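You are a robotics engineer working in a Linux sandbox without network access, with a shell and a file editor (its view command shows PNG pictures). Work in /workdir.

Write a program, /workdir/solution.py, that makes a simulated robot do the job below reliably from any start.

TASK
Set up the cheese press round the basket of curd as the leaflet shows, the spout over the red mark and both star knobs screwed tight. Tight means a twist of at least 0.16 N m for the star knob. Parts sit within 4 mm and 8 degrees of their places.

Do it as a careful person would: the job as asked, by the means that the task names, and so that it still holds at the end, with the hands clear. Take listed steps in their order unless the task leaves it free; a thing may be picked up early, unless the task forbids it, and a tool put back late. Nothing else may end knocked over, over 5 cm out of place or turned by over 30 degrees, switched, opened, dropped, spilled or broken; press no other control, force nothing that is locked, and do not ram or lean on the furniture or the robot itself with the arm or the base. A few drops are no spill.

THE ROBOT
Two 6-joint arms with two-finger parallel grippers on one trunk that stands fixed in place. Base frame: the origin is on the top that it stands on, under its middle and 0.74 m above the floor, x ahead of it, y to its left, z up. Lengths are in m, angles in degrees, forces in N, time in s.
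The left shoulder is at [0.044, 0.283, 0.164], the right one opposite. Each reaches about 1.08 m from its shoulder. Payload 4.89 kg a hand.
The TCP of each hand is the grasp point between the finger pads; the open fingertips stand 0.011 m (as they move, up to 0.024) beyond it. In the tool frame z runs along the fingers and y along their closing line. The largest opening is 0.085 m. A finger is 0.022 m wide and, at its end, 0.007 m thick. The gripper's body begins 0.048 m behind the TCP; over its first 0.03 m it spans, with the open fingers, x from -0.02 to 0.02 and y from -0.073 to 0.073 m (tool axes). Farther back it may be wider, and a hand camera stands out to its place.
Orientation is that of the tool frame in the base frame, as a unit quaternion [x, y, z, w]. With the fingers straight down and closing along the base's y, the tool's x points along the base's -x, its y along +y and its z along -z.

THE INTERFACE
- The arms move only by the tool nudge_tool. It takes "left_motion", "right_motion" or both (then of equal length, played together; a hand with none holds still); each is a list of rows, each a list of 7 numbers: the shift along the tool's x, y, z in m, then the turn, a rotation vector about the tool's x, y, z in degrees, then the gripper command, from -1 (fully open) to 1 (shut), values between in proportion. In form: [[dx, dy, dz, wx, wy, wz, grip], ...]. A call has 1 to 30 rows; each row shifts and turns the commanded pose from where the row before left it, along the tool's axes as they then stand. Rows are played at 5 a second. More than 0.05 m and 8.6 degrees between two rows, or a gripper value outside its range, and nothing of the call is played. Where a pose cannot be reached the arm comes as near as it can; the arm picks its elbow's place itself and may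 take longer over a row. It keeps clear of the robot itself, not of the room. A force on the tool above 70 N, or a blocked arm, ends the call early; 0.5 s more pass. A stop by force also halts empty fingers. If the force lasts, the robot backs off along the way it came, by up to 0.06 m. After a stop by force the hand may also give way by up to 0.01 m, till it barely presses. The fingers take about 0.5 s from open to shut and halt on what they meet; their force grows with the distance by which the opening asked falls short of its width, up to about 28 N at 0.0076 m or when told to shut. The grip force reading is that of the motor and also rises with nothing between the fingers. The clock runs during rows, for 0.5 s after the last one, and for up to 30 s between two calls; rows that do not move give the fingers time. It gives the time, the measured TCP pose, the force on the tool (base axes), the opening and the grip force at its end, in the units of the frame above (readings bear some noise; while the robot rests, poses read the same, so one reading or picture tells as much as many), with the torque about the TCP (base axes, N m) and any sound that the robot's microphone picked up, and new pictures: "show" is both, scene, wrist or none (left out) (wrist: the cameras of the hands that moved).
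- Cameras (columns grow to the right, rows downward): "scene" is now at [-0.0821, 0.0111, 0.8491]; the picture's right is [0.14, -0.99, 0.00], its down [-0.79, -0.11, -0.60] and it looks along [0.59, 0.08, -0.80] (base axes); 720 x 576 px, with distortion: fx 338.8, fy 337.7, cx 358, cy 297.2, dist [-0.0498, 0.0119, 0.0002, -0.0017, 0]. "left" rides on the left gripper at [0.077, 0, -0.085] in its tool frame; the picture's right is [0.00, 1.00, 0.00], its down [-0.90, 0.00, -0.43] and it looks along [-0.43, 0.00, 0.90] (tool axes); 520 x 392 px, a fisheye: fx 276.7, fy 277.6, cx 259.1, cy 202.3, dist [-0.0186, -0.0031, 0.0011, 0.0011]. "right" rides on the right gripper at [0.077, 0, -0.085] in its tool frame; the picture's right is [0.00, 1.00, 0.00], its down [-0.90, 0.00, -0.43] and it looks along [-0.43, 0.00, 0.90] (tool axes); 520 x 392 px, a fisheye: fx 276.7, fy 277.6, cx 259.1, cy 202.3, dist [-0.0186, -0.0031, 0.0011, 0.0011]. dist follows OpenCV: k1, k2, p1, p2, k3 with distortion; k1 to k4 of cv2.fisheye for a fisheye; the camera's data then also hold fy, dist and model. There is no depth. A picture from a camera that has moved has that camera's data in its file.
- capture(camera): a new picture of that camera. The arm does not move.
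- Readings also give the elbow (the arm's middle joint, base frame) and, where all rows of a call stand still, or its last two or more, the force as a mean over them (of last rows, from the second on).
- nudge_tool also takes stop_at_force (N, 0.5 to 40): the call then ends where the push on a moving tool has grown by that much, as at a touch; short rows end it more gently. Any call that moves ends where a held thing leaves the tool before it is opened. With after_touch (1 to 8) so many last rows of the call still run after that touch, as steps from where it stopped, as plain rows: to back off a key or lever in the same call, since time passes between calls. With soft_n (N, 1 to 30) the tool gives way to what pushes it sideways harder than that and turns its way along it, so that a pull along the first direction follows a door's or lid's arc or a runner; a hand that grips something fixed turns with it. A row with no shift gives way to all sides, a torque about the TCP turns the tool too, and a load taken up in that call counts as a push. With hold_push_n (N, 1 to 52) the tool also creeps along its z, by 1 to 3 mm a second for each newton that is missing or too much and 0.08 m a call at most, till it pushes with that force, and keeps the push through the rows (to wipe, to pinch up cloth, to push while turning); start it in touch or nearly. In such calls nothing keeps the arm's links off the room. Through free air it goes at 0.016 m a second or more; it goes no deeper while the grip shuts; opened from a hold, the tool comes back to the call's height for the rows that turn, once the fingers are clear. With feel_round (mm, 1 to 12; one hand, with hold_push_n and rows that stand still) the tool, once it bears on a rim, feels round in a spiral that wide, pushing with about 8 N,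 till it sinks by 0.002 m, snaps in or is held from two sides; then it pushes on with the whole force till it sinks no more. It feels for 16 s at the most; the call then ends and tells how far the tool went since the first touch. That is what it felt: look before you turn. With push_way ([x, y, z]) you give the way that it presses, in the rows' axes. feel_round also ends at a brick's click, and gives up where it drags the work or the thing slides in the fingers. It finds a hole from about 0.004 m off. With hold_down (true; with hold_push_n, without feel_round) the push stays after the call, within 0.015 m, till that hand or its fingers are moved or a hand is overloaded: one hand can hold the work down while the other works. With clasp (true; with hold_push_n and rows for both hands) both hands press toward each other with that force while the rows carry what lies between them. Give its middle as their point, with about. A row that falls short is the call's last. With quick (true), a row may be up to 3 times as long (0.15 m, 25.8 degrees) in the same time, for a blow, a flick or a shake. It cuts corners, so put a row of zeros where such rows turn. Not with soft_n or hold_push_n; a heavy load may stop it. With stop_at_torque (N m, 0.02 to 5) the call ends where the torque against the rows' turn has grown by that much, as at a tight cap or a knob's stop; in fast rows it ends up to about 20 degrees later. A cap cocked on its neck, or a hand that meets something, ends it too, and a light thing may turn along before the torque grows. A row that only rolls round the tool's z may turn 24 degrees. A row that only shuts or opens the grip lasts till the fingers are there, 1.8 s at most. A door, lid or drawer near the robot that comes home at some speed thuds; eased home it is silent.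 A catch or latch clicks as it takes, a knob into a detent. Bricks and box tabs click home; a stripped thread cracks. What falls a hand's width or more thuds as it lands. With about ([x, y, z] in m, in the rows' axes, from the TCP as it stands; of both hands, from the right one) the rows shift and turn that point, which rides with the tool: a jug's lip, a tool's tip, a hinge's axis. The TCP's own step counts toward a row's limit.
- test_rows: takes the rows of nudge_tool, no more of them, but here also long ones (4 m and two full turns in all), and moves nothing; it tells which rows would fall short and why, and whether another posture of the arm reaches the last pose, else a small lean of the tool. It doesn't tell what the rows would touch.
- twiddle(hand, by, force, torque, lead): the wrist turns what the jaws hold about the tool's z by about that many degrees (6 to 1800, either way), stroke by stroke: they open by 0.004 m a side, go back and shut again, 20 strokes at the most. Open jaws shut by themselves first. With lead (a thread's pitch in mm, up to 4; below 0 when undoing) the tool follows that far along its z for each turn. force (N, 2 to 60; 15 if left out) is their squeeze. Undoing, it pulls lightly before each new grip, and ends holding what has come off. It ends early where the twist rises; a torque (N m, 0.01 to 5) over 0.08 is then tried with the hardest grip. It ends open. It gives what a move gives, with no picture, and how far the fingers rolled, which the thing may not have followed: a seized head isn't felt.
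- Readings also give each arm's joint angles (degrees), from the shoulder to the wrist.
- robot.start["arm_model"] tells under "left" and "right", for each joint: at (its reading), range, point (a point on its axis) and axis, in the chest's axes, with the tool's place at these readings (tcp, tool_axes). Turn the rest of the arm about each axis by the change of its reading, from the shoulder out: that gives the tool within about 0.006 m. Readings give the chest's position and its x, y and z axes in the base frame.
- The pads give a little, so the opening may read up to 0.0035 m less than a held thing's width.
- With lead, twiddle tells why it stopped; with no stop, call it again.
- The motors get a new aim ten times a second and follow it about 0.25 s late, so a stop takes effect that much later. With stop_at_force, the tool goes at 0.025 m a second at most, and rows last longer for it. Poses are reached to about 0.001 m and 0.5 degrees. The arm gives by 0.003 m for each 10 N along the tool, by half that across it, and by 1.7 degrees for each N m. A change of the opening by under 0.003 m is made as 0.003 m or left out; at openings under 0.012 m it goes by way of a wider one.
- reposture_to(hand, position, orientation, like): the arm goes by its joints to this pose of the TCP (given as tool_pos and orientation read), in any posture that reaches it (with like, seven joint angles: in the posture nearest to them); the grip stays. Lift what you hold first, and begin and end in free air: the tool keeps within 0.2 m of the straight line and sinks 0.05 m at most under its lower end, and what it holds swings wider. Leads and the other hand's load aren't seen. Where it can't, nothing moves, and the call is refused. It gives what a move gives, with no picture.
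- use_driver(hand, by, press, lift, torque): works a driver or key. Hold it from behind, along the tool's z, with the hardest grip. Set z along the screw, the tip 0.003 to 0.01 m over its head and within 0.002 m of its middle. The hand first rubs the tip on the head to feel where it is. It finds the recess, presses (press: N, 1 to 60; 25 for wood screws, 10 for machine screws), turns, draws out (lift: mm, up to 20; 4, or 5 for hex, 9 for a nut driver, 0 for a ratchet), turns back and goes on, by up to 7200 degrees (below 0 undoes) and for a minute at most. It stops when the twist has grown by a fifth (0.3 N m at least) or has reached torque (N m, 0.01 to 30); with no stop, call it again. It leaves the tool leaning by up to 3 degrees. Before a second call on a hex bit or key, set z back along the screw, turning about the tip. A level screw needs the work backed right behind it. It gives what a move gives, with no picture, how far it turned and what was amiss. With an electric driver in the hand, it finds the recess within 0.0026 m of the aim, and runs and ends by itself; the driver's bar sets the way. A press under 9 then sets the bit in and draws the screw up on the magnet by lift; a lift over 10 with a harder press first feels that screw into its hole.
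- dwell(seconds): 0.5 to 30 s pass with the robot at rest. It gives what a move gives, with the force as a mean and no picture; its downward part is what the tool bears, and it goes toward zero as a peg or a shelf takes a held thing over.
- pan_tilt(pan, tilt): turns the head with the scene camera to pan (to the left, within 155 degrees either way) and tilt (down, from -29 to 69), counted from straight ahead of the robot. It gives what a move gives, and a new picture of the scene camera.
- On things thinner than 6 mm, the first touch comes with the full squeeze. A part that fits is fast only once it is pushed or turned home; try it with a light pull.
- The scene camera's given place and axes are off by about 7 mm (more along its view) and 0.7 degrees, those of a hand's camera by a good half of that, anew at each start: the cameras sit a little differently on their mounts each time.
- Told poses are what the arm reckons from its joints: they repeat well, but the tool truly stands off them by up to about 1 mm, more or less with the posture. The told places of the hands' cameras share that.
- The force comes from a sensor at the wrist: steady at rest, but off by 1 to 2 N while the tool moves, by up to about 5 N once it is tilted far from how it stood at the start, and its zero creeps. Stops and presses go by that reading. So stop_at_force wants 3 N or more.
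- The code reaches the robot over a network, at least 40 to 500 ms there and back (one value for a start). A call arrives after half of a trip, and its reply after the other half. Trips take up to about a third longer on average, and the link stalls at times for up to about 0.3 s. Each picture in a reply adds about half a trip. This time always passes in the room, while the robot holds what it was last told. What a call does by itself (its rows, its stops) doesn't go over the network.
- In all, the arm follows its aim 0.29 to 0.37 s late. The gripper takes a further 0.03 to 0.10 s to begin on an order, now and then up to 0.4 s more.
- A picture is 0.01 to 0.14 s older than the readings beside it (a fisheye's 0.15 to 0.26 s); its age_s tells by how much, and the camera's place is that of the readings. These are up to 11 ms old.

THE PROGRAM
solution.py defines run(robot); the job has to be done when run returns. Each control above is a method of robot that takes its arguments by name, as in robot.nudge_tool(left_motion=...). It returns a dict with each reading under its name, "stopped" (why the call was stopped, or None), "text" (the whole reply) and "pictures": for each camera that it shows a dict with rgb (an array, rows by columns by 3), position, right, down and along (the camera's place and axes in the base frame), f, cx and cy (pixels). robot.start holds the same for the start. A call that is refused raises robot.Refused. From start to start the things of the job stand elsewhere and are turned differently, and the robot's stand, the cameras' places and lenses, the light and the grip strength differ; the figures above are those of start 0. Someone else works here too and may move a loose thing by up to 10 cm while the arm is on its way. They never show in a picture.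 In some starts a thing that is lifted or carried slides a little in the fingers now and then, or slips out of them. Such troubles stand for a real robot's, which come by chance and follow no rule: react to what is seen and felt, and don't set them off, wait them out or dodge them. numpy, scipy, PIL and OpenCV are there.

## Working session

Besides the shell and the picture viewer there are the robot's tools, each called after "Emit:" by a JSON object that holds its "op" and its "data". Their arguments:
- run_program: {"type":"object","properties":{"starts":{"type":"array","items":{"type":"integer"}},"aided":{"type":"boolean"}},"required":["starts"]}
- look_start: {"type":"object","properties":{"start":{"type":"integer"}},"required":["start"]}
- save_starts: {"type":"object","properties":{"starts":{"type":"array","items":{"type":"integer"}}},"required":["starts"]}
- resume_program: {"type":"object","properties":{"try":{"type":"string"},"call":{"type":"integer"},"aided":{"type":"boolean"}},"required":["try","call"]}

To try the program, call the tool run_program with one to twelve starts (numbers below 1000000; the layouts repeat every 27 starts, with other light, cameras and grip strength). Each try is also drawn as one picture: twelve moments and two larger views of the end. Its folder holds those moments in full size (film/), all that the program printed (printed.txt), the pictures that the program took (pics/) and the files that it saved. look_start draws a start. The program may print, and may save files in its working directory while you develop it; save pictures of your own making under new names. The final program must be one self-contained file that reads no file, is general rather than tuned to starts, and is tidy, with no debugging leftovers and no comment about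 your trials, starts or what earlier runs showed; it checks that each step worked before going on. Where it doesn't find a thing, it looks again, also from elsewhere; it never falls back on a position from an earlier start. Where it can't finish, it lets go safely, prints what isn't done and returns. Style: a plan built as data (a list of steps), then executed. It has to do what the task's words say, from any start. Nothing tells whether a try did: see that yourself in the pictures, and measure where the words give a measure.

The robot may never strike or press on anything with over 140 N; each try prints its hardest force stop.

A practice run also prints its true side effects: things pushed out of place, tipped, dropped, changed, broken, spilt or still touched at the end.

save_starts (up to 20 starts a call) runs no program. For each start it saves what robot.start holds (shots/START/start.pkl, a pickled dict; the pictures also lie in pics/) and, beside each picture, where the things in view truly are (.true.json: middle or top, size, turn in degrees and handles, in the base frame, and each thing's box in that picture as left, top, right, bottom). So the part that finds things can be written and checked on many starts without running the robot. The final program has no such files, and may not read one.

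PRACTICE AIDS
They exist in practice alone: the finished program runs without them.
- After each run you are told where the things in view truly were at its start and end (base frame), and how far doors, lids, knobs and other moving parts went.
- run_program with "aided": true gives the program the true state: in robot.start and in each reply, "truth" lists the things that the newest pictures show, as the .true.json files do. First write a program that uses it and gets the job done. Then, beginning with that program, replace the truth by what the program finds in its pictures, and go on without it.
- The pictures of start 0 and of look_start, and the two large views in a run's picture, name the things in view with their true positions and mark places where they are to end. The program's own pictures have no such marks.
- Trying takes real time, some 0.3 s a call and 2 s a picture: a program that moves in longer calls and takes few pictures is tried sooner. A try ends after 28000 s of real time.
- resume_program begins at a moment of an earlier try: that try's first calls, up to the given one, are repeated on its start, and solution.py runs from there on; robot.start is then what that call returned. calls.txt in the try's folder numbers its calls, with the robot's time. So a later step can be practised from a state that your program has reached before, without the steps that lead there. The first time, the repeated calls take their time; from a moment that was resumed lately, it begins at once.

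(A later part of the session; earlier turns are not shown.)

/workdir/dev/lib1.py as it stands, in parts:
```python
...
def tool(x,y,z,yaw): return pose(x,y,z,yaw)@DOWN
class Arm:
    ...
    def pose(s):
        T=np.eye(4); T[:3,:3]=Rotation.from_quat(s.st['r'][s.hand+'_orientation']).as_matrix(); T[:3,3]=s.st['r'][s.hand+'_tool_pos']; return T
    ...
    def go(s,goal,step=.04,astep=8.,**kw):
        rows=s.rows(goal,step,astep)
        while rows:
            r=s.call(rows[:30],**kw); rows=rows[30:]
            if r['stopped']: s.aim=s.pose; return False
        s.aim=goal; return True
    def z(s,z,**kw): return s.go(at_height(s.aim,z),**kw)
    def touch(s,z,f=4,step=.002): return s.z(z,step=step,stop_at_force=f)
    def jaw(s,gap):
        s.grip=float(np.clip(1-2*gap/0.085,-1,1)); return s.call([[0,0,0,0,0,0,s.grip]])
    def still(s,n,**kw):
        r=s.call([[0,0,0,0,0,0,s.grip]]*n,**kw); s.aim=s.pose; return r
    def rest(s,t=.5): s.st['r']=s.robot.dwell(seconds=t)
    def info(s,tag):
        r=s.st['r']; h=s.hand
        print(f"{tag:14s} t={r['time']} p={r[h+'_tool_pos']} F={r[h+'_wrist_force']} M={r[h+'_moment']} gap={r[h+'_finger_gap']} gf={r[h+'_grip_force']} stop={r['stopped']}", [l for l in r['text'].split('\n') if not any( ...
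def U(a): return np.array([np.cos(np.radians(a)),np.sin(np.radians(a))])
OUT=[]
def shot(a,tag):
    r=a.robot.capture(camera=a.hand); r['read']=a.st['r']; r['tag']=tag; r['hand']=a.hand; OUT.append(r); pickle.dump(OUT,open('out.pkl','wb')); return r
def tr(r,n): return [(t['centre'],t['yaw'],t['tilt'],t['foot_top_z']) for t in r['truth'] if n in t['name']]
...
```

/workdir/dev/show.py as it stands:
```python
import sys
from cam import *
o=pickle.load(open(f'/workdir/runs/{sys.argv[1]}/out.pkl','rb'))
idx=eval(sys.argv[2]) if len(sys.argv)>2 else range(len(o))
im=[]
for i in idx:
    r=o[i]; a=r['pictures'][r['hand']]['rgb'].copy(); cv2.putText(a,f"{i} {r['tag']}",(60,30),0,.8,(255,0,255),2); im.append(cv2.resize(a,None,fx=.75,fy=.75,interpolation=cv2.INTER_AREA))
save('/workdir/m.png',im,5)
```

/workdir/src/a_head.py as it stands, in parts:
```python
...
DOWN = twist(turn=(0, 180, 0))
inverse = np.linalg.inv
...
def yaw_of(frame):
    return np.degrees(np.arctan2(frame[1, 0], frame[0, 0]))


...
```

```bash
cd /workdir; cut -c1-230 runs/010_start19/printed.txt | head -40; tail -8 runs/010_start19/calls.txt | cut -c1-200; cd dev; python show.py 010_start19
```

```text
[([0.62, -0.242, 0.027], -176.0, 0, [0.016, 0.038])]
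grip           t=15.8 p=[0.6254, -0.3177, 0.0516] F=[-0.2, 0.2, 0.6] M=[-0.05, -0.11, -0.01] gap=0.0044 gf=20.4 stop=None [] {"right joints allow a turn about the tool's z of": [180.0, -160.0]}
pan set        t=27.1 p=[0.4236, 0.0783, 0.0627] F=[0.3, 0.1, 1.0] M=[-0.03, 0.02, 0.02] gap=0.0044 gf=20.9 stop=stopped in row 9 (right hand): the force on the tool changed by as much as was asked; the commanded pose now lies on 
[([0.496, 0.095, 0.038], 104.0, 0, [0.027, 0.049])]
[([0.472, -0.268, 0.061], 94.0, 0, [0.016, 0.106])]
grip           t=44.3 p=[0.4766, -0.3112, 0.1038] F=[-0.5, -0.1, 0.7] M=[-0.01, -0.15, 0.02] gap=0.0052 gf=21.3 stop=None [] {"right joints allow a turn about the tool's z of": [180.0, -160.0]}
basket set     t=56.2 p=[0.4403, 0.0823, 0.1191] F=[0.3, -0.2, -1.0] M=[0.02, 0.04, 0.01] gap=0.0052 gf=21.6 stop=stopped in row 13 (right hand): the force on the tool changed by as much as was asked; the commanded pose now lies o
[([0.481, 0.093, 0.076], 12.0, 0, [0.031, 0.121])]
[([0.627, 0.353, 0.039], 95.0, 0, [0.016, 0.062])]
disc down      t=73.4 p=[0.6286, 0.3535, 0.0644] F=[-0.1, -0.1, 0.5] M=[0.01, -0.01, 0.01] gap=0.0404 gf=0.0 stop=None [] {"left joints allow a turn about the tool's z of": [160.0, -180.0]}
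grip           t=74.6 p=[0.6287, 0.3538, 0.0656] F=[-0.4, 0.6, 2.2] M=[-0.03, -0.01, -0.01] gap=0.02 gf=22.9 stop=None [] {"left joints allow a turn about the tool's z of": [160.0, -180.0]}
lifted         t=77.2 p=[0.6286, 0.3536, 0.1106] F=[-0.1, -0.3, -1.3] M=[0.04, -0.01, -0.01] gap=0.02 gf=22.5 stop=None [] {}
[([0.627, 0.353, 0.084], 95.0, 0, [0.061, 0.107])]
pre            t=83.2 p=[0.4832, 0.0915, 0.1752] F=[0.3, 0.3, -0.1] M=[-0.03, 0.04, 0.0] gap=0.02 gf=22.8 stop=None [] {"left joints allow a turn about the tool's z of": [190.0, -150.0]}
[([0.482, 0.091, 0.149], 95.0, 0, [0.126, 0.172])]
disc set       t=89.0 p=[0.4832, 0.0921, 0.1305] F=[0.1, 0.1, 0.8] M=[0.01, 0.02, 0.0] gap=0.02 gf=22.7 stop=stopped in row 25 (left hand): the force on the tool changed by as much as was asked; the commanded pose now lies on the 
rest           t=90.1 p=[0.4832, 0.0921, 0.1305] F=[-0.1, -0.4, 0.3] M=[0.08, -0.02, 0.0] gap=0.02 gf=22.7 stop=None [] {}
[([0.482, 0.092, 0.104], 95.0, 0, [0.081, 0.127])]
[([0.482, 0.092, 0.104], 95.0, 0, [0.081, 0.127])]
[([0.528, 0.345, 0.041], 95.0, 0, [0.016, 0.066])]
block down     t=104.8 p=[0.5279, 0.3456, 0.0703] F=[0.1, -0.3, 0.8] M=[0.05, 0.02, 0.0] gap=0.0608 gf=0.1 stop=None [] {"left joints allow a turn about the tool's z of": [160.0, -180.0]}
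grip           t=106.0 p=[0.5279, 0.3455, 0.0703] F=[0.1, -0.5, 0.6] M=[0.08, 0.03, 0.01] gap=0.0396 gf=22.9 stop=None [] {"left joints allow a turn about the tool's z of": [160.0, -180.0]}
lifted         t=108.4 p=[0.5282, 0.3457, 0.1101] F=[-0.1, -0.7, -0.3] M=[0.1, -0.01, -0.02] gap=0.0396 gf=22.8 stop=None [] {}
[([0.528, 0.345, 0.081], 96.0, 0, [0.056, 0.106])]
pre            t=114.2 p=[0.4826, 0.0931, 0.19] F=[0.1, -0.6, 0.0] M=[0.1, 0.01, -0.01] gap=0.0396 gf=22.3 stop=None [] {"left joints allow a turn about the tool's z of": [190.0, -150.0]}
[([0.482, 0.093, 0.161], 96.0, 0, [0.135, 0.186])]
block set      t=120.0 p=[0.4824, 0.0926, 0.1471] F=[-0.2, -0.2, 1.1] M=[0.06, -0.04, -0.01] gap=0.0396 gf=22.7 stop=stopped in row 24 (left hand): the force on the tool changed by as much as was asked; the commanded pose now lies
rest           t=121.1 p=[0.4824, 0.0926, 0.1471] F=[-0.2, -0.4, 0.4] M=[0.07, -0.04, 0.0] gap=0.0396 gf=22.5 stop=None [] {}
[([0.482, 0.092, 0.118], 96.0, 0, [0.093, 0.143])]
[([0.482, 0.092, 0.118], 96.0, 0, [0.093, 0.143])]
[([0.532, 0.475, 0.034], -175.0, 0, [0.024, 0.044])]
bar down       t=136.4 p=[0.532, 0.476, 0.0487] F=[0.2, -0.3, -0.2] M=[0.06, 0.03, 0.01] gap=0.0648 gf=0.0 stop=None [] {"left joints allow a turn about the tool's z of": [150.0, -190.0]}
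grip           t=138.1 p=[0.532, 0.4759, 0.0489] F=[0.2, 0.1, 0.1] M=[-0.02, 0.0, -0.01] gap=0.04 gf=22.7 stop=None [] {"left joints allow a turn about the tool's z of": [150.0, -190.0]}
lifted         t=141.0 p=[0.5316, 0.4756, 0.1099] F=[-0.2, -0.4, -1.6] M=[0.07, -0.02, -0.04] gap=0.04 gf=22.7 stop=None [] {}
[([0.531, 0.475, 0.095], -175.0, 0, [0.085, 0.105])]
pre            t=147.5 p=[0.4829, 0.093, 0.2246] F=[-0.2, -0.6, -1.5] M=[0.1, -0.02, 0.0] gap=0.04 gf=22.9 stop=None [] {"left joints allow a turn about the tool's z of": [300.0, -40.0]}
[([0.483, 0.092, 0.21], -77.0, 1, [0.199, 0.221])]
88 139.9 s nudge_tool
89 141.0 s dwell
90 141.2 s capture
91 142.8 s nudge_tool
92 146.1 s nudge_tool
93 146.3 s capture
94 147.5 s nudge_tool
95 147.6 s capture
```

View /workdir/m.png

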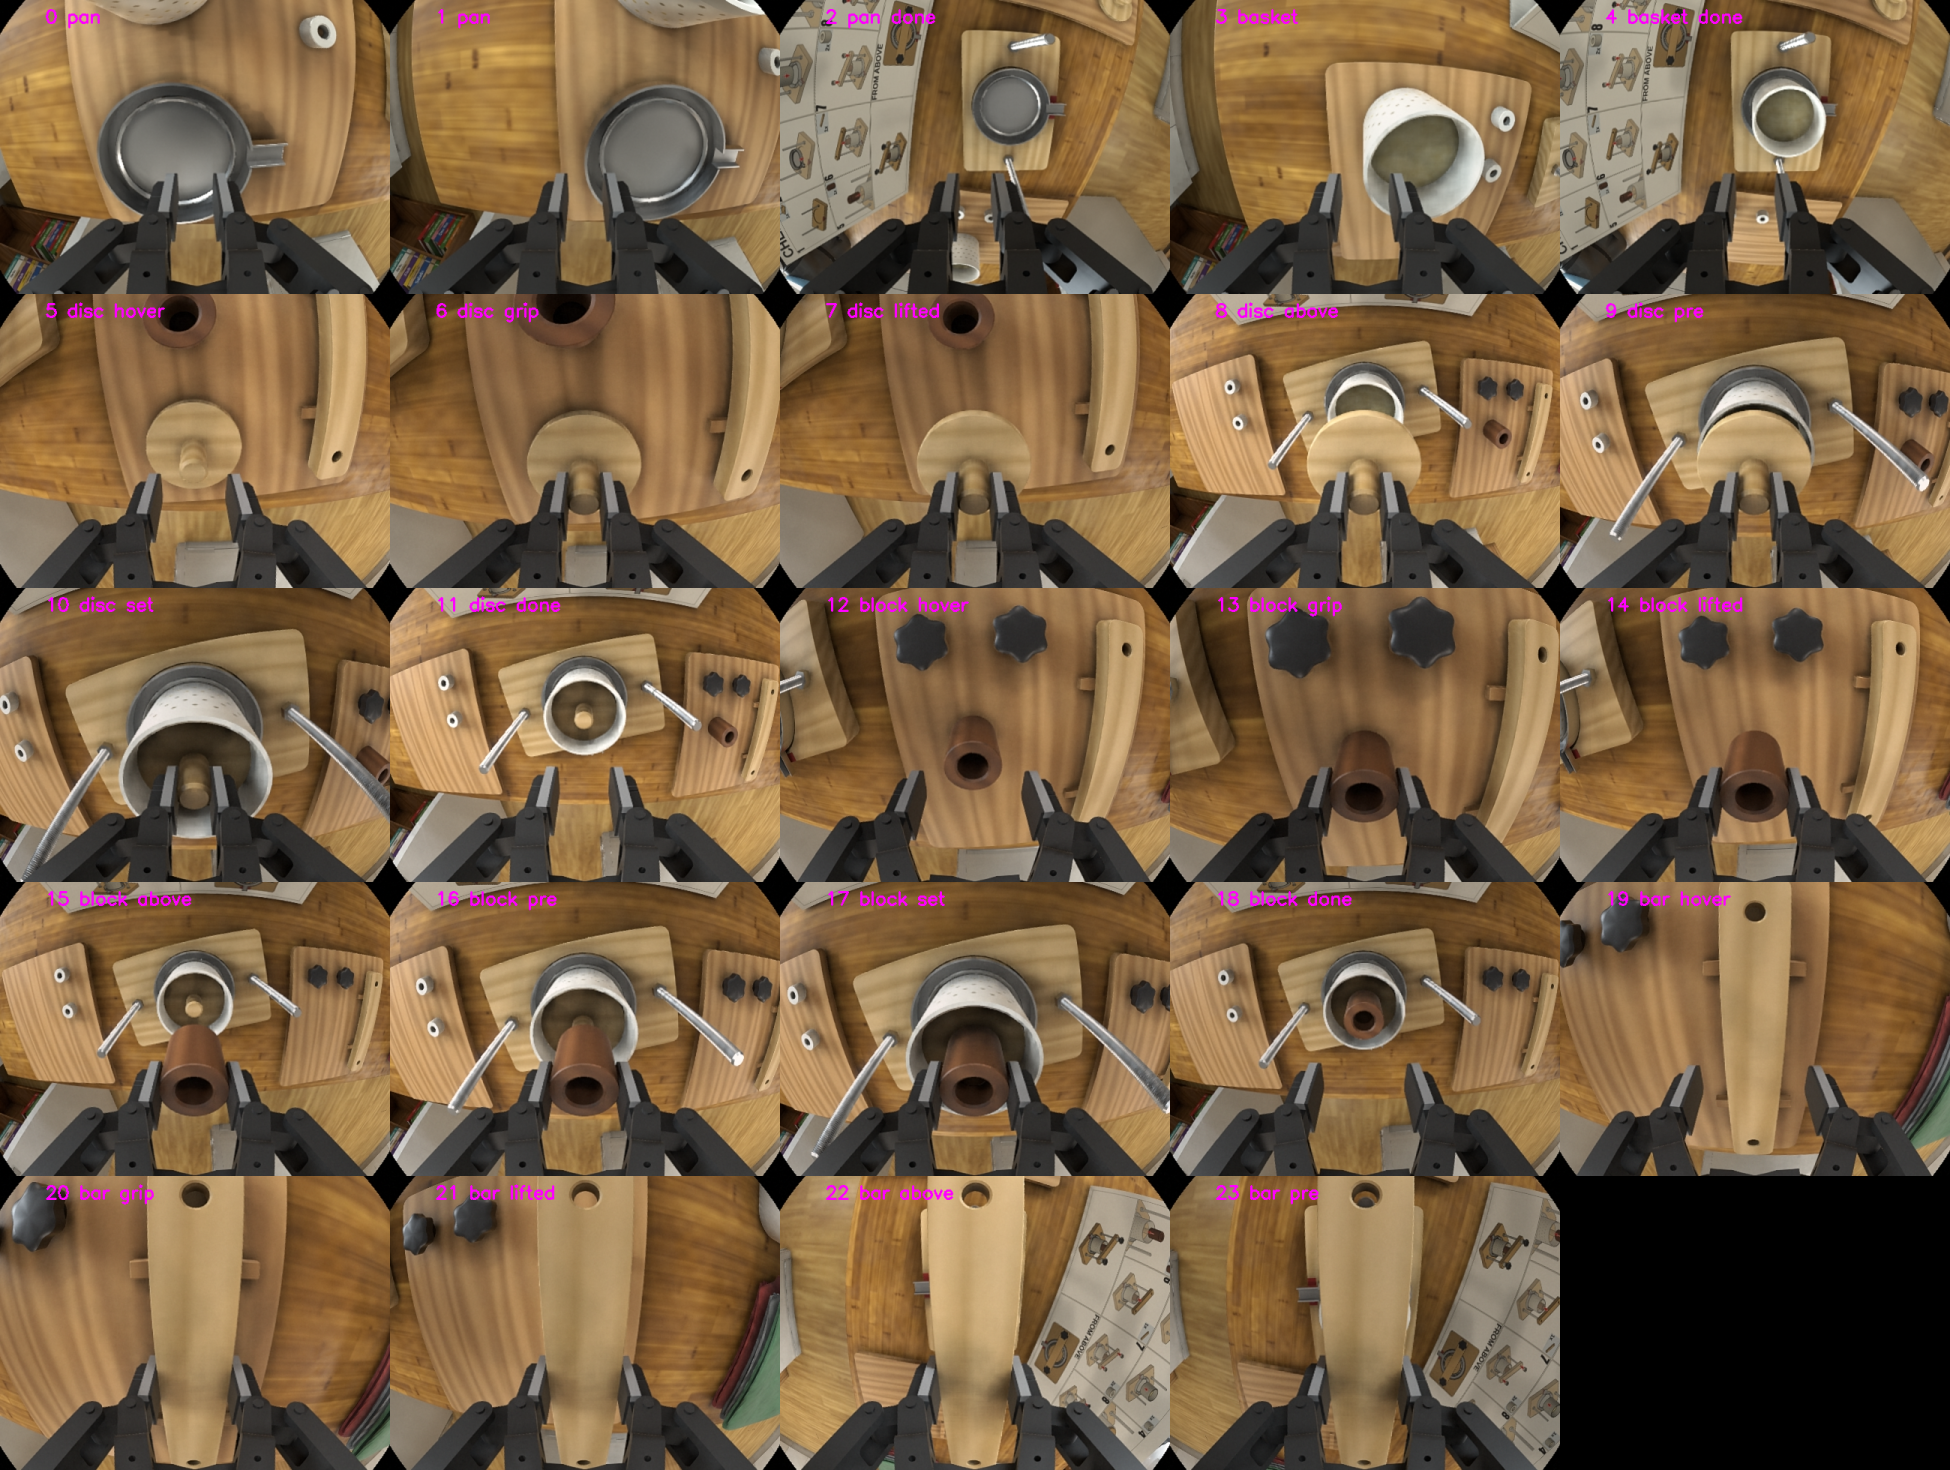

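```bash
cd /workdir; cat > dev/e7.py <<'EOF'
def run(robot):
    st={'r':robot.start}
    a=Arm(robot,'left',st)
    def trial(dx,dy,dyaw,tag=''):
        a.z(.225); a.go(pose(*B,0,BY)@tool(dx/1000,dy/1000,.24,dyaw)); a.z(.221); ok=a.touch(.208,f=4,step=.001)
        p=inverse(pose(*B,0,BY))@a.pose
        r=st['r']; print(tag,(dx,dy,dyaw),'IN' if ok else 'rest',(p[:3,3]*1000).round(1),round(yaw_of(p@DOWN),2),r['left_wrist_force'],r['left_moment'],tr(shot(a,str((dx,dy,dyaw))),'bar'))
        return ok
    for d in (0,1,2,3,-1,-2,-3): trial(d,0,0)
    for d in (1,2,3,-1,-2,-3): trial(0,d,0)
    for d in (.5,1,1.5,-.5,-1,-1.5): trial(0,0,d)
EOF
cat src/a_head.py dev/lib1.py dev/e7.py > solution.py
```

```text
(no output)
```

Emit:
{"op": "resume_program", "data": {"try": "010_start19", "call": 94, "aided": true}}

```text
start 19: the program ran to its end; ended at 259 s after 95 calls; force stops 0; side effects: press bar is still touched; picture: runs/011_start19/film.png
truly, at the start (base frame, m): cheese press base middle [0.482, 0.092, 0.096], turned 103.0 degrees; whey pan middle [0.62, -0.242, 0.027], turned -176.0 degrees; curd basket middle [0.472, -0.268, 0.061], turned 94.0 degrees; pressing disc middle [0.627, 0.353, 0.039], turned 95.0 degrees; pressing block middle [0.528, 0.345, 0.041], turned 95.0 degrees; cross bar middle [0.532, 0.475, 0.034], turned -175.0 degrees; thrust collar middle [0.513, -0.144, 0.025], turned 94.0 degrees; thrust collar middle [0.443, -0.149, 0.025], turned 94.0 degrees; star knob middle [0.446, 0.308, 0.028], turned 95.0 degrees; star knob middle [0.44, 0.377, 0.028], turned 95.0 degrees; cheese press left board middle [0.548, -0.217, 0.014], turned 94.0 degrees; cheese press right board middle [0.538, 0.401, 0.012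], turned 95.0 degrees; cheese press leaflet middle [0.227, 0.067, 0.133], turned 91.0 degrees
truly, at the end (base frame, m): cheese press base middle [0.482, 0.092, 0.096], turned 103.0 degrees; whey pan middle [0.496, 0.096, 0.038], turned 104.0 degrees; curd basket middle [0.481, 0.093, 0.076], turned 12.0 degrees; pressing disc middle [0.482, 0.092, 0.104], turned 95.0 degrees; pressing block middle [0.482, 0.092, 0.118], turned 96.0 degrees; cross bar middle [0.482, 0.092, 0.201], turned -78.0 degrees; thrust collar middle [0.513, -0.144, 0.025], turned 94.0 degrees; thrust collar middle [0.443, -0.149, 0.025], turned 94.0 degrees; star knob middle [0.446, 0.308, 0.028], turned 95.0 degrees; star knob middle [0.44, 0.377, 0.028], turned 95.0 degrees; cheese press leaflet middle [0.237, 0.071, 0.133], turned 89.0 degrees; cheese press left board middle [0.548, -0.217, 0.014], turned 94.0 degrees; cheese press right board middle [0.538, 0.401, 0.012], turned 95.0 degrees
2, [0.179, 0.206])]
 (1, 0, 0) IN [  1.    0.4 208.1] -0.03 [0.2, -0.4, -0.9] [0.06, 0.03, 0.01] [([0.482, 0.093, 0.193], -77.0, 2, [0.179, 0.207])]
 (2, 0, 0) IN [  1.4   0.3 208.1] -0.03 [0.0, -1.0, -0.6] [0.11, -0.01, 0.01] [([0.482, 0.093, 0.193], -77.0, 1, [0.182, 0.205])]
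 (3, 0, 0) rest [ 2.500e+00 -1.000e-01  2.157e+02] -0.03 [-0.3, -0.4, 0.9] [0.03, -0.02, 0.01] [([0.482, 0.095, 0.201], -77.0, 0, [0.191, 0.211])]
 (-1, 0, 0) rest [-2.000e-01  0.000e+00  2.124e+02] -0.03 [-0.1, -0.1, -1.5] [0.09, -0.01, 0.01] [([0.482, 0.091, 0.198], -77.0, 1, [0.186, 0.209])]
 (-2, 0, 0) rest [-2.400e+00  2.000e-01  2.158e+02] -0.03 [0.7, -0.6, 0.5] [0.15, 0.11, 0.0] [([0.483, 0.089, 0.201], -77.0, 0, [0.191, 0.211])]
 (-3, 0, 0) rest [-3.500e+00  1.000e-01  2.158e+02] -0.03 [-0.1, -0.1, 0.4] [0.05, 0.02, 0.01] [([0.483, 0.089, 0.201], -77.0, 0, [0.191, 0.211])]
 (0, 1, 0) IN [  0.5   1.  208. ] -0.03 [-0.1, -0.1, -1.1] [0.04, -0.03, 0.03] [([0.481, 0.092, 0.193], -77.0, 0, [0.183, 0.204])]
 (0, 2, 0) rest [  0.6   1.6 215.2] -0.1 [0.1, -0.1, -1.1] [0.03, -0.02, -0.03] [([0.481, 0.092, 0.2], -77.0, 0, [0.19, 0.211])]
 (0, 3, 0) rest [ -0.6   3.3 215.7] 0.54 [0.3, -0.5, 0.4] [0.16, 0.09, 0.0] [([0.479, 0.091, 0.201], -76.0, 0, [0.191, 0.211])]
 (0, -1, 0) IN [  0.6  -0.8 208.1] -0.03 [-0.1, -0.5, -1.0] [0.07, -0.01, 0.0] [([0.483, 0.093, 0.194], -77.0, 1, [0.182, 0.205])]
 (0, -2, 0) rest [  0.7  -2.  215.5] -0.11 [-0.7, -0.3, 0.3] [0.02, -0.03, -0.02] [([0.484, 0.093, 0.201], -77.0, 0, [0.191, 0.211])]
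 (0, -3, 0) rest [ -0.7  -2.7 215.7] -0.03 [0.0, 0.3, 1.1] [-0.11, 0.04, -0.01] [([0.485, 0.092, 0.201], -77.0, 0, [0.191, 0.211])]
 (0, 0, 0.5) IN [ 7.000e-01 -1.000e-01  2.078e+02] 0.38 [0.0, -0.4, -1.1] [0.05, 0.01, 0.0] [([0.482, 0.092, 0.193], -76.0, 1, [0.182, 0.205])]
 (0, 0, 1) IN [  0.4   0.  208. ] 0.79 [0.2, 0.1, -1.3] [0.0, 0.01, -0.04] [([0.482, 0.092, 0.193], -76.0, 1, [0.182, 0.205])]
 (0, 0, 1.5) rest [  0.5  -0.  215.3] 1.11 [-0.6, -0.1, 0.1] [0.01, -0.01, -0.04] [([0.482, 0.092, 0.201], -75.0, 0, [0.19, 0.211])]
 (0, 0, -0.5) IN [-4.000e-01  1.000e-01  2.078e+02] -0.03 [0.3, -0.1, -0.9] [0.02, 0.04, -0.01] [([0.482, 0.092, 0.193], -77.0, 0, [0.183, 0.204])]
 (0, 0, -1) rest [-4.000e-01 -2.000e-01  2.152e+02] -0.52 [-0.1, 0.3, -1.5] [-0.04, 0.0, -0.01] [([0.482, 0.092, 0.201], -77.0, 0, [0.19, 0.211])]
 (0, 0, -1.5) rest [-2.000e-01  1.000e-01  2.157e+02] -1.5 [-0.4, -0.7, 0.0] [0.0, -0.03, -0.01] [([0.482, 0.092, 0.201], -78.0, 0, [0.191, 0.211])]
```

```bash
cd /workdir; cat > dev/e8.py <<'EOF'
def run(robot):
    st={'r':robot.start}
    a=Arm(robot,'left',st); R=Arm(robot,'right',st)
    P=pose(*B,0,BY)
    a.go(P@tool(.0005,0,.24,0)); a.z(.221); a.touch(.15,f=4); a.info('bar set'); print(tr(shot(a,'bar set'),'bar')); a.jaw(.055); a.z(.29); print(tr(shot(a,'bar done'),'bar'))
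    a.go(tool(.45,.25,.33,0))
    a=R
    for c,sg in [((.5133,-.1442),1),((.4434,-.1492),-1)]:
        a.jaw(.045); a.go(tool(*c,.27,0)); a.z(.07); a.rest(2); t=tr(shot(a,'collar hover'),'collar'); print(t)
        t=min(t,key=lambda t:np.hypot(*(np.array(t[0][:2])-c)))
        if np.hypot(*(np.array(t[0][:2])-c))>.002: c=t[0][:2]; a.z(.15); a.go(tool(*c,.15,0)); a.z(.07)
        a.touch(.0425); a.info('down'); a.jaw(0); a.info('grip'); shot(a,'collar grip'); a.z(.1,step=.02); print(tr(shot(a,'collar up'),'collar')); a.z(.26)
        def trial(dx,dy,feel=False):
            a.z(.225); a.go(P@tool(sg*.095+dx/1000,dy/1000,.24,-BY)); a.z(.222); ok=a.touch(.211,f=4,step=.001)
            p=inverse(P@pose(sg*.095))@a.pose
            r=st['r']; print((dx,dy),'IN' if ok else 'rest',(p[:3,3]*1000).round(1).tolist(),r['right_wrist_force'],r['right_moment'],[t for t in tr(shot(a,str((dx,dy))),'collar') if t[0][2]>.19 or t[0][2]>.1 and np.hypot(*(t[0][:2]-a.pose[:2,3]))<.02])
            if feel and not ok:
                a.still(5,hold_push_n=5,feel_round=4); a.info('feel'); print((inverse(P@pose(sg*.095))@a.pose)[:3,3]*1000,tr(shot(a,'felt'),'collar'))
            return ok
        if sg==1:
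            for d in (0,1,2,-1,-2): trial(d,0)
            for d in (1,2,-1,-2): trial(0,d)
            trial(0,0)
        else:
            trial(2,1.5,True)
        a.touch(.17); a.info('collar set'); print(tr(shot(a,'collar set'),'collar')); a.jaw(.04); a.z(.26); print(tr(shot(a,'collar done'),'collar'))
    a.go(tool(.5,-.2,.3,0))
EOF
cat src/a_head.py dev/lib1.py dev/e8.py > solution.py
```

```text
(no output)
```

Emit:
{"op": "resume_program", "data": {"try": "010_start19", "call": 94, "aided": true}}

```text
start 19: the program ran to its end; ended at 287 s after 99 calls; force stops 1, the hardest at 83 N; side effects: none; picture: runs/012_start19/film.png
truly, at the start (base frame, m): cheese press base middle [0.482, 0.092, 0.096], turned 103.0 degrees; whey pan middle [0.62, -0.242, 0.027], turned -176.0 degrees; curd basket middle [0.472, -0.268, 0.061], turned 94.0 degrees; pressing disc middle [0.627, 0.353, 0.039], turned 95.0 degrees; pressing block middle [0.528, 0.345, 0.041], turned 95.0 degrees; cross bar middle [0.532, 0.475, 0.034], turned -175.0 degrees; thrust collar middle [0.513, -0.144, 0.025], turned 94.0 degrees; thrust collar middle [0.443, -0.149, 0.025], turned 94.0 degrees; star knob middle [0.446, 0.308, 0.028], turned 95.0 degrees; star knob middle [0.44, 0.377, 0.028], turned 95.0 degrees; cheese press left board middle [0.548, -0.217, 0.014], turned 94.0 degrees; cheese press right board middle [0.538, 0.401, 0.012], turned 95.0 degrees; cheese press leaflet middle [0.227, 0.067, 0.133], turned 91.0 degrees
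truly, at the end (base frame, m): cheese press base middle [0.482, 0.092, 0.096], turned 103.0 degrees; whey pan middle [0.496, 0.096, 0.038], turned 104.0 degrees; curd basket middle [0.481, 0.093, 0.076], turned 12.0 degrees; pressing disc middle [0.482, 0.093, 0.104], turned 95.0 degrees; pressing block middle [0.482, 0.093, 0.118], turned 96.0 degrees; cross bar middle [0.482, 0.092, 0.154], turned -77.0 degrees; thrust collar middle [0.46, 0.185, 0.181], turned 139.0 degrees; thrust collar middle [0.504, 0.0, 0.166], turned 91.0 degrees; star knob middle [0.446, 0.308, 0.028], turned 95.0 degrees; star knob middle [0.44, 0.377, 0.028], turned 95.0 degrees; cheese press left board middle [0.547, -0.213, 0.014], turned 93.0 degrees; cheese press right board middle [0.538, 0.401, 0.012], turned 95.0 degrees; cheese press leaflet middle [0.237, 0.071, 0.133], turned 89.0 degrees
uch as was asked; the commanded pose now lies on the row's line, as far along as the tool got ['stops so far: 1, the hardest at 83 N', "stopped in row 14 (right hand): the force on the tool changed by as much as was asked; the commanded pose now lies on the row's line, as far along as the tool got"] {"right joints allow a turn about the tool's z of": [150.0, -190.0], 'stops so far': '1, the hardest at 83 N'}
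grip           t=262.5 p=[0.445, -0.1438, 0.0402] F=[1.8, -2.5, 5.5] M=[-0.25, -0.03, 0.0] gap=0.026 gf=22.8 stop=None ['stops so far: 1, the hardest at 83 N'] {"right joints allow a turn about the tool's z of": [150.0, -190.0], 'stops so far': '1, the hardest at 83 N'}
[([0.46, 0.185, 0.172], 139.0, 0, [0.163, 0.181]), ([0.442, -0.142, 0.085], 91.0, 1, [0.076, 0.094])]
(2, 1.5) rest [2.0, 2.8, 215.2] [0.3, 0.1, 1.3] [-0.05, 0.05, 0.01] [([0.5, 0.001, 0.2], 91.0, 1, [0.191, 0.209])]
feel           t=280.5 p=[0.5053, 0.0007, 0.1818] F=[0.1, 0.0, 2.0] M=[0.0, 0.02, 0.0] gap=0.026 gf=22.9 stop=stopped in row 5 (right hand): it sank and bears again, or is held from two sides; the commanded pose is now the measured one ['the right tool went since the first touch: [0.0039, -0.0007, -0.0331]', 'stops so far: 1, the hardest at 83 N', 'stopped in row 5 (right hand): it sank and bears again, or is held from two sides; the commanded pose is now the measured one'] {"right joints allow a turn about the tool's z of": [140.0, -200.0], 'the right tool went since the first touch': [0.0039, -0.0007, -0.0331], 'stops so far': '1, the hardest at 83 N'}
[  0.51212682  -0.87853366 181.8       ] [([0.46, 0.185, 0.181], 139.0, 5, [0.171, 0.192]), ([0.504, 0.001, 0.167], 91.0, 1, [0.158, 0.176])]
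collar set     t=281.9 p=[0.5054, 0.0006, 0.1818] F=[-0.1, 0.0, 1.3] M=[-0.03, -0.04, -0.01] gap=0.026 gf=22.8 stop=stopped in row 3 (right hand): the force on the tool changed by as much as was asked; the commanded pose now lies on the row's line, as far along as the tool got ['stops so far: 1, the hardest at 83 N', "stopped in row 3 (right hand): the force on the tool changed by as much as was asked; the commanded pose now lies on the row's line, as far along as the tool got"] {"right joints allow a turn about the tool's z of": [140.0, -200.0], 'stops so far': '1, the hardest at 83 N'}
[([0.46, 0.185, 0.181], 139.0, 5, [0.171, 0.192]), ([0.504, 0.001, 0.167], 91.0, 1, [0.158, 0.176])]
[([0.46, 0.185, 0.181], 139.0, 5, [0.171, 0.192]), ([0.504, 0.0, 0.166], 91.0, 5, [0.155, 0.176])]
```

```bash
cd /workdir; R=$(ls runs | tail -1); echo $R; cut -c1-420 runs/$R/printed.txt; tail -3 runs/$R/calls.txt; cd dev; python show.py $R
```

```text
012_start19
bar set        t=155.8 p=[0.482, 0.0925, 0.1679] F=[0.2, -0.2, 0.9] M=[0.0, 0.05, -0.01] gap=0.04 gf=22.7 stop=stopped in row 29 (left hand): the force on the tool changed by as much as was asked; the commanded pose now lies on the row's line, as far along as the tool got ["stopped in row 29 (left hand): the force on the tool changed by as much as was asked; the commanded pose now lies on the row's line, as far along
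[([0.482, 0.092, 0.153], -77.0, 0, [0.143, 0.164])]
[([0.482, 0.092, 0.153], -77.0, 0, [0.143, 0.163])]
[([0.513, -0.144, 0.025], 94.0, 0, [0.016, 0.034]), ([0.443, -0.149, 0.025], 94.0, 0, [0.016, 0.034])]
down           t=172.8 p=[0.5131, -0.1438, 0.0421] F=[0.0, 0.3, 0.6] M=[-0.05, 0.01, 0.02] gap=0.0448 gf=0.0 stop=None [] {"right joints allow a turn about the tool's z of": [150.0, -190.0]}
grip           t=174.6 p=[0.5131, -0.1438, 0.0422] F=[-0.2, 0.3, 0.6] M=[-0.05, 0.0, 0.01] gap=0.026 gf=22.8 stop=None [] {"right joints allow a turn about the tool's z of": [150.0, -190.0]}
[([0.513, -0.144, 0.083], 94.0, 0, [0.074, 0.092]), ([0.443, -0.149, 0.025], 94.0, 0, [0.016, 0.034])]
(0, 0) IN [-17.8, -0.0, 234.9] [2.4, -19.2, 3.8] [3.15, 0.54, 0.07] [([0.464, 0.169, 0.218], 95.0, 6, [0.208, 0.228])]
(1, 0) rest [-16.1, 0.9, 238.4] [-0.2, -1.7, -1.1] [0.05, -0.04, 0.01] [([0.463, 0.17, 0.221], 95.0, 5, [0.211, 0.232])]
(2, 0) IN [-6.9, -0.7, 232.7] [3.6, -20.0, -9.2] [2.93, 0.49, -0.05] [([0.462, 0.18, 0.216], 94.0, 6, [0.205, 0.226])]
(-1, 0) rest [-8.4, -0.2, 237.7] [-0.3, -0.6, 0.3] [0.05, -0.03, 0.0] [([0.462, 0.178, 0.221], 95.0, 5, [0.21, 0.231])]
(-2, 0) IN [-6.4, -1.0, 240.7] [1.8, -16.0, -2.0] [2.49, 0.35, 0.01] [([0.462, 0.18, 0.224], 95.0, 4, [0.214, 0.234])]
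(0, 1) rest [-4.8, -0.0, 242.7] [0.1, -1.5, -0.3] [0.16, 0.02, 0.0] [([0.461, 0.181, 0.226], 94.0, 4, [0.216, 0.236])]
(0, 2) IN [-3.7, 1.6, 245.0] [3.2, -13.2, -1.4] [1.86, 0.51, -0.07] [([0.459, 0.182, 0.228], 94.0, 3, [0.218, 0.238])]
(0, -1) rest [-3.3, -1.0, 247.3] [0.1, -1.0, -0.4] [0.1, 0.02, 0.0] [([0.462, 0.183, 0.23], 95.0, 3, [0.221, 0.24])]
(0, -2) IN [-2.0, -2.3, 248.7] [-0.3, -10.9, -0.4] [1.47, 0.03, 0.08] [([0.463, 0.184, 0.232], 95.0, 2, [0.222, 0.241])]
(0, 0) rest [-2.9, -0.3, 250.7] [0.0, -1.2, 0.2] [0.13, 0.0, 0.01] [([0.461, 0.183, 0.234], 95.0, 2, [0.224, 0.243])]
collar set     t=246.1 p=[0.4612, 0.1819, 0.2467] F=[0.0, -0.3, 0.4] M=[0.03, 0.01, -0.01] gap=0.026 gf=22.6 stop=None [] {"right joints allow a turn about the tool's z of": [130.0, 0.0]}
[([0.461, 0.182, 0.23], 95.0, 2, [0.22, 0.239]), ([0.443, -0.149, 0.025], 94.0, 0, [0.016, 0.034])]
[([0.46, 0.185, 0.172], 139.0, 0, [0.163, 0.181]), ([0.443, -0.149, 0.025], 94.0, 0, [0.016, 0.034])]
[([0.46, 0.185, 0.172], 139.0, 0, [0.163, 0.181]), ([0.443, -0.149, 0.025], 94.0, 0, [0.016, 0.034])]
down           t=261.1 p=[0.4446, -0.1427, 0.0381] F=[0.4, 0.1, 1.4] M=[-0.01, -0.01, 0.01] gap=0.0456 gf=0.1 stop=stopped in row 14 (right hand): the force on the tool changed by as much as was asked; the commanded pose now lies on the row's line, as far along as the tool got ['stops so far: 1, the hardest at 83 N', "stopped in row 14 (right hand): the force on the tool changed by as much as was asked; the commanded
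grip           t=262.5 p=[0.445, -0.1438, 0.0402] F=[1.8, -2.5, 5.5] M=[-0.25, -0.03, 0.0] gap=0.026 gf=22.8 stop=None ['stops so far: 1, the hardest at 83 N'] {"right joints allow a turn about the tool's z of": [150.0, -190.0], 'stops so far': '1, the hardest at 83 N'}
[([0.46, 0.185, 0.172], 139.0, 0, [0.163, 0.181]), ([0.442, -0.142, 0.085], 91.0, 1, [0.076, 0.094])]
(2, 1.5) rest [2.0, 2.8, 215.2] [0.3, 0.1, 1.3] [-0.05, 0.05, 0.01] [([0.5, 0.001, 0.2], 91.0, 1, [0.191, 0.209])]
feel           t=280.5 p=[0.5053, 0.0007, 0.1818] F=[0.1, 0.0, 2.0] M=[0.0, 0.02, 0.0] gap=0.026 gf=22.9 stop=stopped in row 5 (right hand): it sank and bears again, or is held from two sides; the commanded pose is now the measured one ['the right tool went since the first touch: [0.0039, -0.0007, -0.0331]', 'stops so far: 1, the hardest at 83 N', 'stopped in row 5 (right hand): it sank and bears again, or is held fr
[  0.51212682  -0.87853366 181.8       ] [([0.46, 0.185, 0.181], 139.0, 5, [0.171, 0.192]), ([0.504, 0.001, 0.167], 91.0, 1, [0.158, 0.176])]
collar set     t=281.9 p=[0.5054, 0.0006, 0.1818] F=[-0.1, 0.0, 1.3] M=[-0.03, -0.04, -0.01] gap=0.026 gf=22.8 stop=stopped in row 3 (right hand): the force on the tool changed by as much as was asked; the commanded pose now lies on the row's line, as far along as the tool got ['stops so far: 1, the hardest at 83 N', "stopped in row 3 (right hand): the force on the tool changed by as much as was asked; the commanded 
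[([0.46, 0.185, 0.181], 139.0, 5, [0.171, 0.192]), ([0.504, 0.001, 0.167], 91.0, 1, [0.158, 0.176])]
[([0.46, 0.185, 0.181], 139.0, 5, [0.171, 0.192]), ([0.504, 0.0, 0.166], 91.0, 5, [0.155, 0.176])]
191 284.4 s nudge_tool
192 284.6 s capture
193 286.6 s nudge_tool
```

View /workdir/m.png

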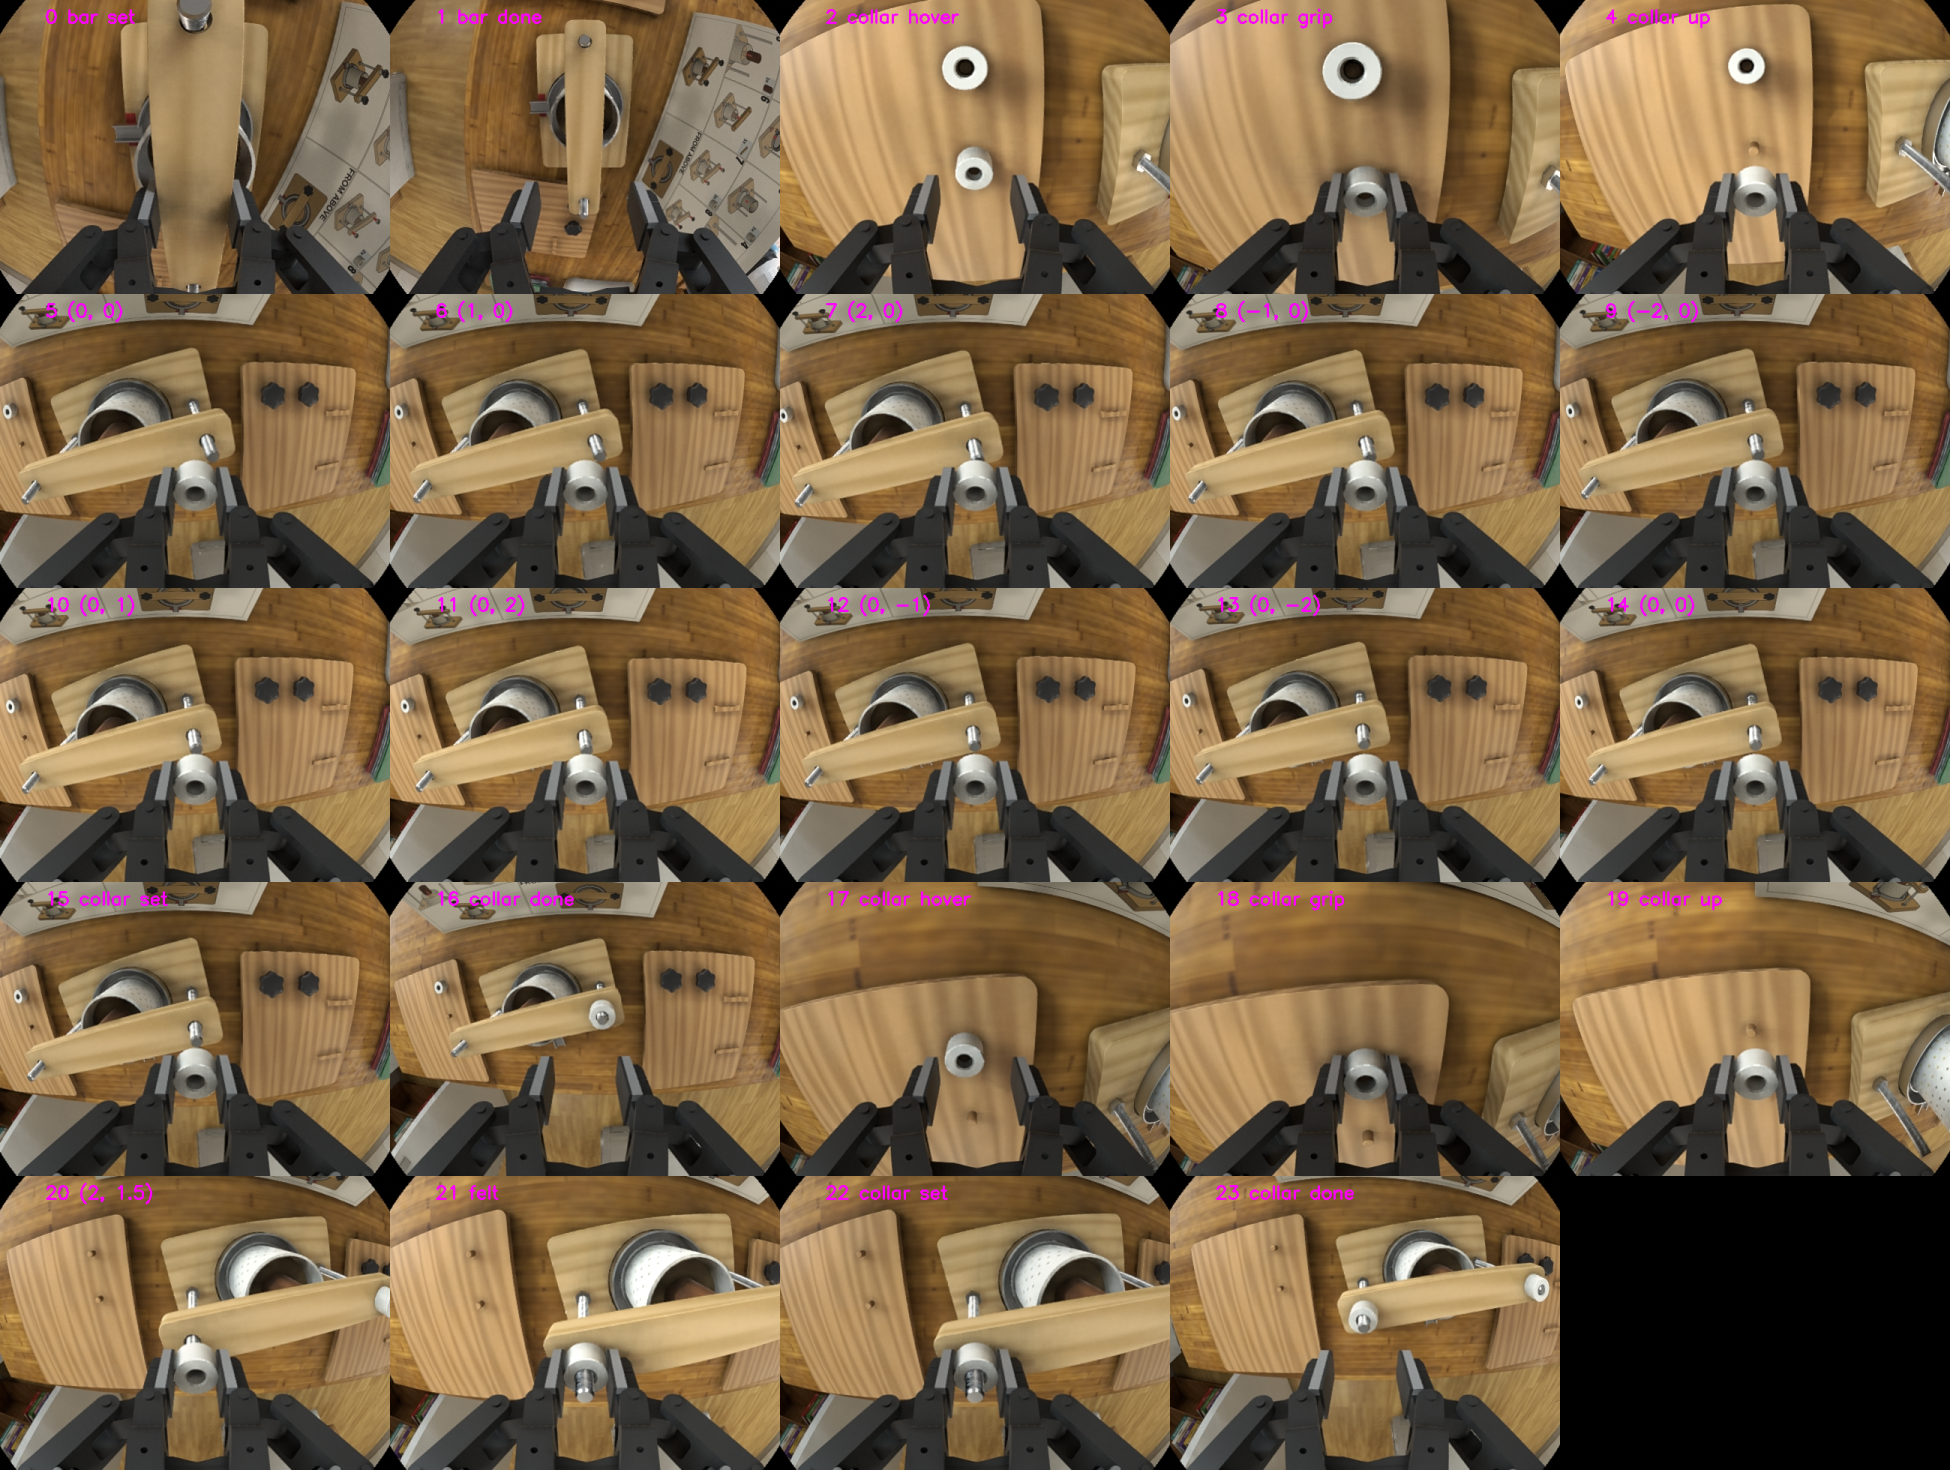

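```bash
cd /workdir; python - <<'EOF'
s=open('dev/lib1.py').read()
s=s.replace("""        s.aim=goal; return True
""","""        if np.linalg.norm(s.pose[:3,3]-goal[:3,3])>.003: s.info('SHORT'); raise SystemError('short')
        s.aim=goal; return True
""")
s=s.replace("""stop={r['stopped']}", [l for l in r['text'].split('\\n') if not any(l.startswith(k) for k in ('left_','right_','chest','head','time','left joints','right joints'))], {k:v for k,v in r.items() if not k.startswith(('left_','right_','chest','head','time','text','pictures','truth','stopped','arm_model'))})""",
"""stop={(r['stopped'] or '')[:110]}", {k:v for k,v in r.items() if not k.startswith(('left_','right_','left j','right j','chest','head','time','text','pictures','truth','stopped','arm_model'))})""")
open('dev/lib1.py','w').write(s)
EOF
cat > dev/e8.py <<'EOF'
def run(robot):
    st={'r':robot.start}
    a=L=Arm(robot,'left',st); R=Arm(robot,'right',st)
    P=pose(*B,0,BY)
    a.go(P@tool(.0005,0,.24,0)); a.z(.221); a.touch(.15,f=4); a.info('bar set'); a.jaw(.055); a.z(.29); print(tr(shot(a,'bar done'),'bar'))
    a.z(.36); a.go(tool(.3,.55,.38,40))
    def trial(a,n,sg,dx,dy,z0,z1):
        a.z(z0+.003); a.go(P@tool(sg*.095+dx/1000,dy/1000,z0+.02,-BY)); a.z(z0); ok=a.touch(z1,f=3,step=.001)
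        p=inverse(P@pose(sg*.095))@a.pose
        r=st['r']; print((dx,dy),'IN' if ok else 'rest',(p[:3,3]*1000).round(1).tolist(),r[a.hand+'_wrist_force'],r[a.hand+'_moment'],[t for t in tr(shot(a,str((dx,dy))),n) if t[0][2]>.1 and np.hypot(*(t[0][:2]-a.pose[:2,3]))<.02])
        return ok
    a=R
    for c,sg in [((.5133,-.1442),1),((.4434,-.1492),-1)]:
        a.jaw(.045); a.go(tool(*c,.27,0)); a.z(.07); a.rest(2); t=tr(shot(a,'collar hover'),'collar'); print(t)
        t=min(t,key=lambda t:np.hypot(*(np.array(t[0][:2])-c)))
        if np.hypot(*(np.array(t[0][:2])-c))>.002: c=t[0][:2]; a.z(.15); a.go(tool(*c,.15,0)); a.z(.07)
        a.touch(.0425); a.info('down'); a.jaw(0); a.info('grip'); shot(a,'collar grip'); a.z(.1,step=.02); print(tr(shot(a,'collar up'),'collar')); a.z(.26)
        T=lambda dx,dy:trial(a,'collar',sg,dx,dy,.222,.211)
        if sg==1:
            for d in (0,1,2,-1,-2): T(d,0)
            for d in (1,2,-1,-2): T(0,d)
        for d in [(0,0),(.5,-.9),(1,0),(0,1),(-1,0),(0,-1)]:
            if T(*d): break
        a.touch(.19); a.info('collar set'); print(tr(shot(a,'collar set'),'collar')); a.jaw(.04); a.z(.26); print(tr(shot(a,'collar done'),'collar'))
    a.z(.33); a.go(tool(.45,-.4,.35,0))
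    a=L; c=(.4463,.3082)
    a.jaw(.055); a.go(tool(*c,.3,5)); a.z(.08); a.rest(2); print(tr(shot(a,'knob hover'),'knob'))
    for y in (5,20,35,50,65):
        a.jaw(.055); a.go(tool(*c,.075,y)); a.touch(.046); a.jaw(0); a.info('knob grip %d'%y); print(tr(shot(a,'knob grip'),'knob')); a.jaw(.055); a.z(.075)
EOF
cat src/a_head.py dev/lib1.py dev/e8.py > solution.py
```

```text
(no output)
```

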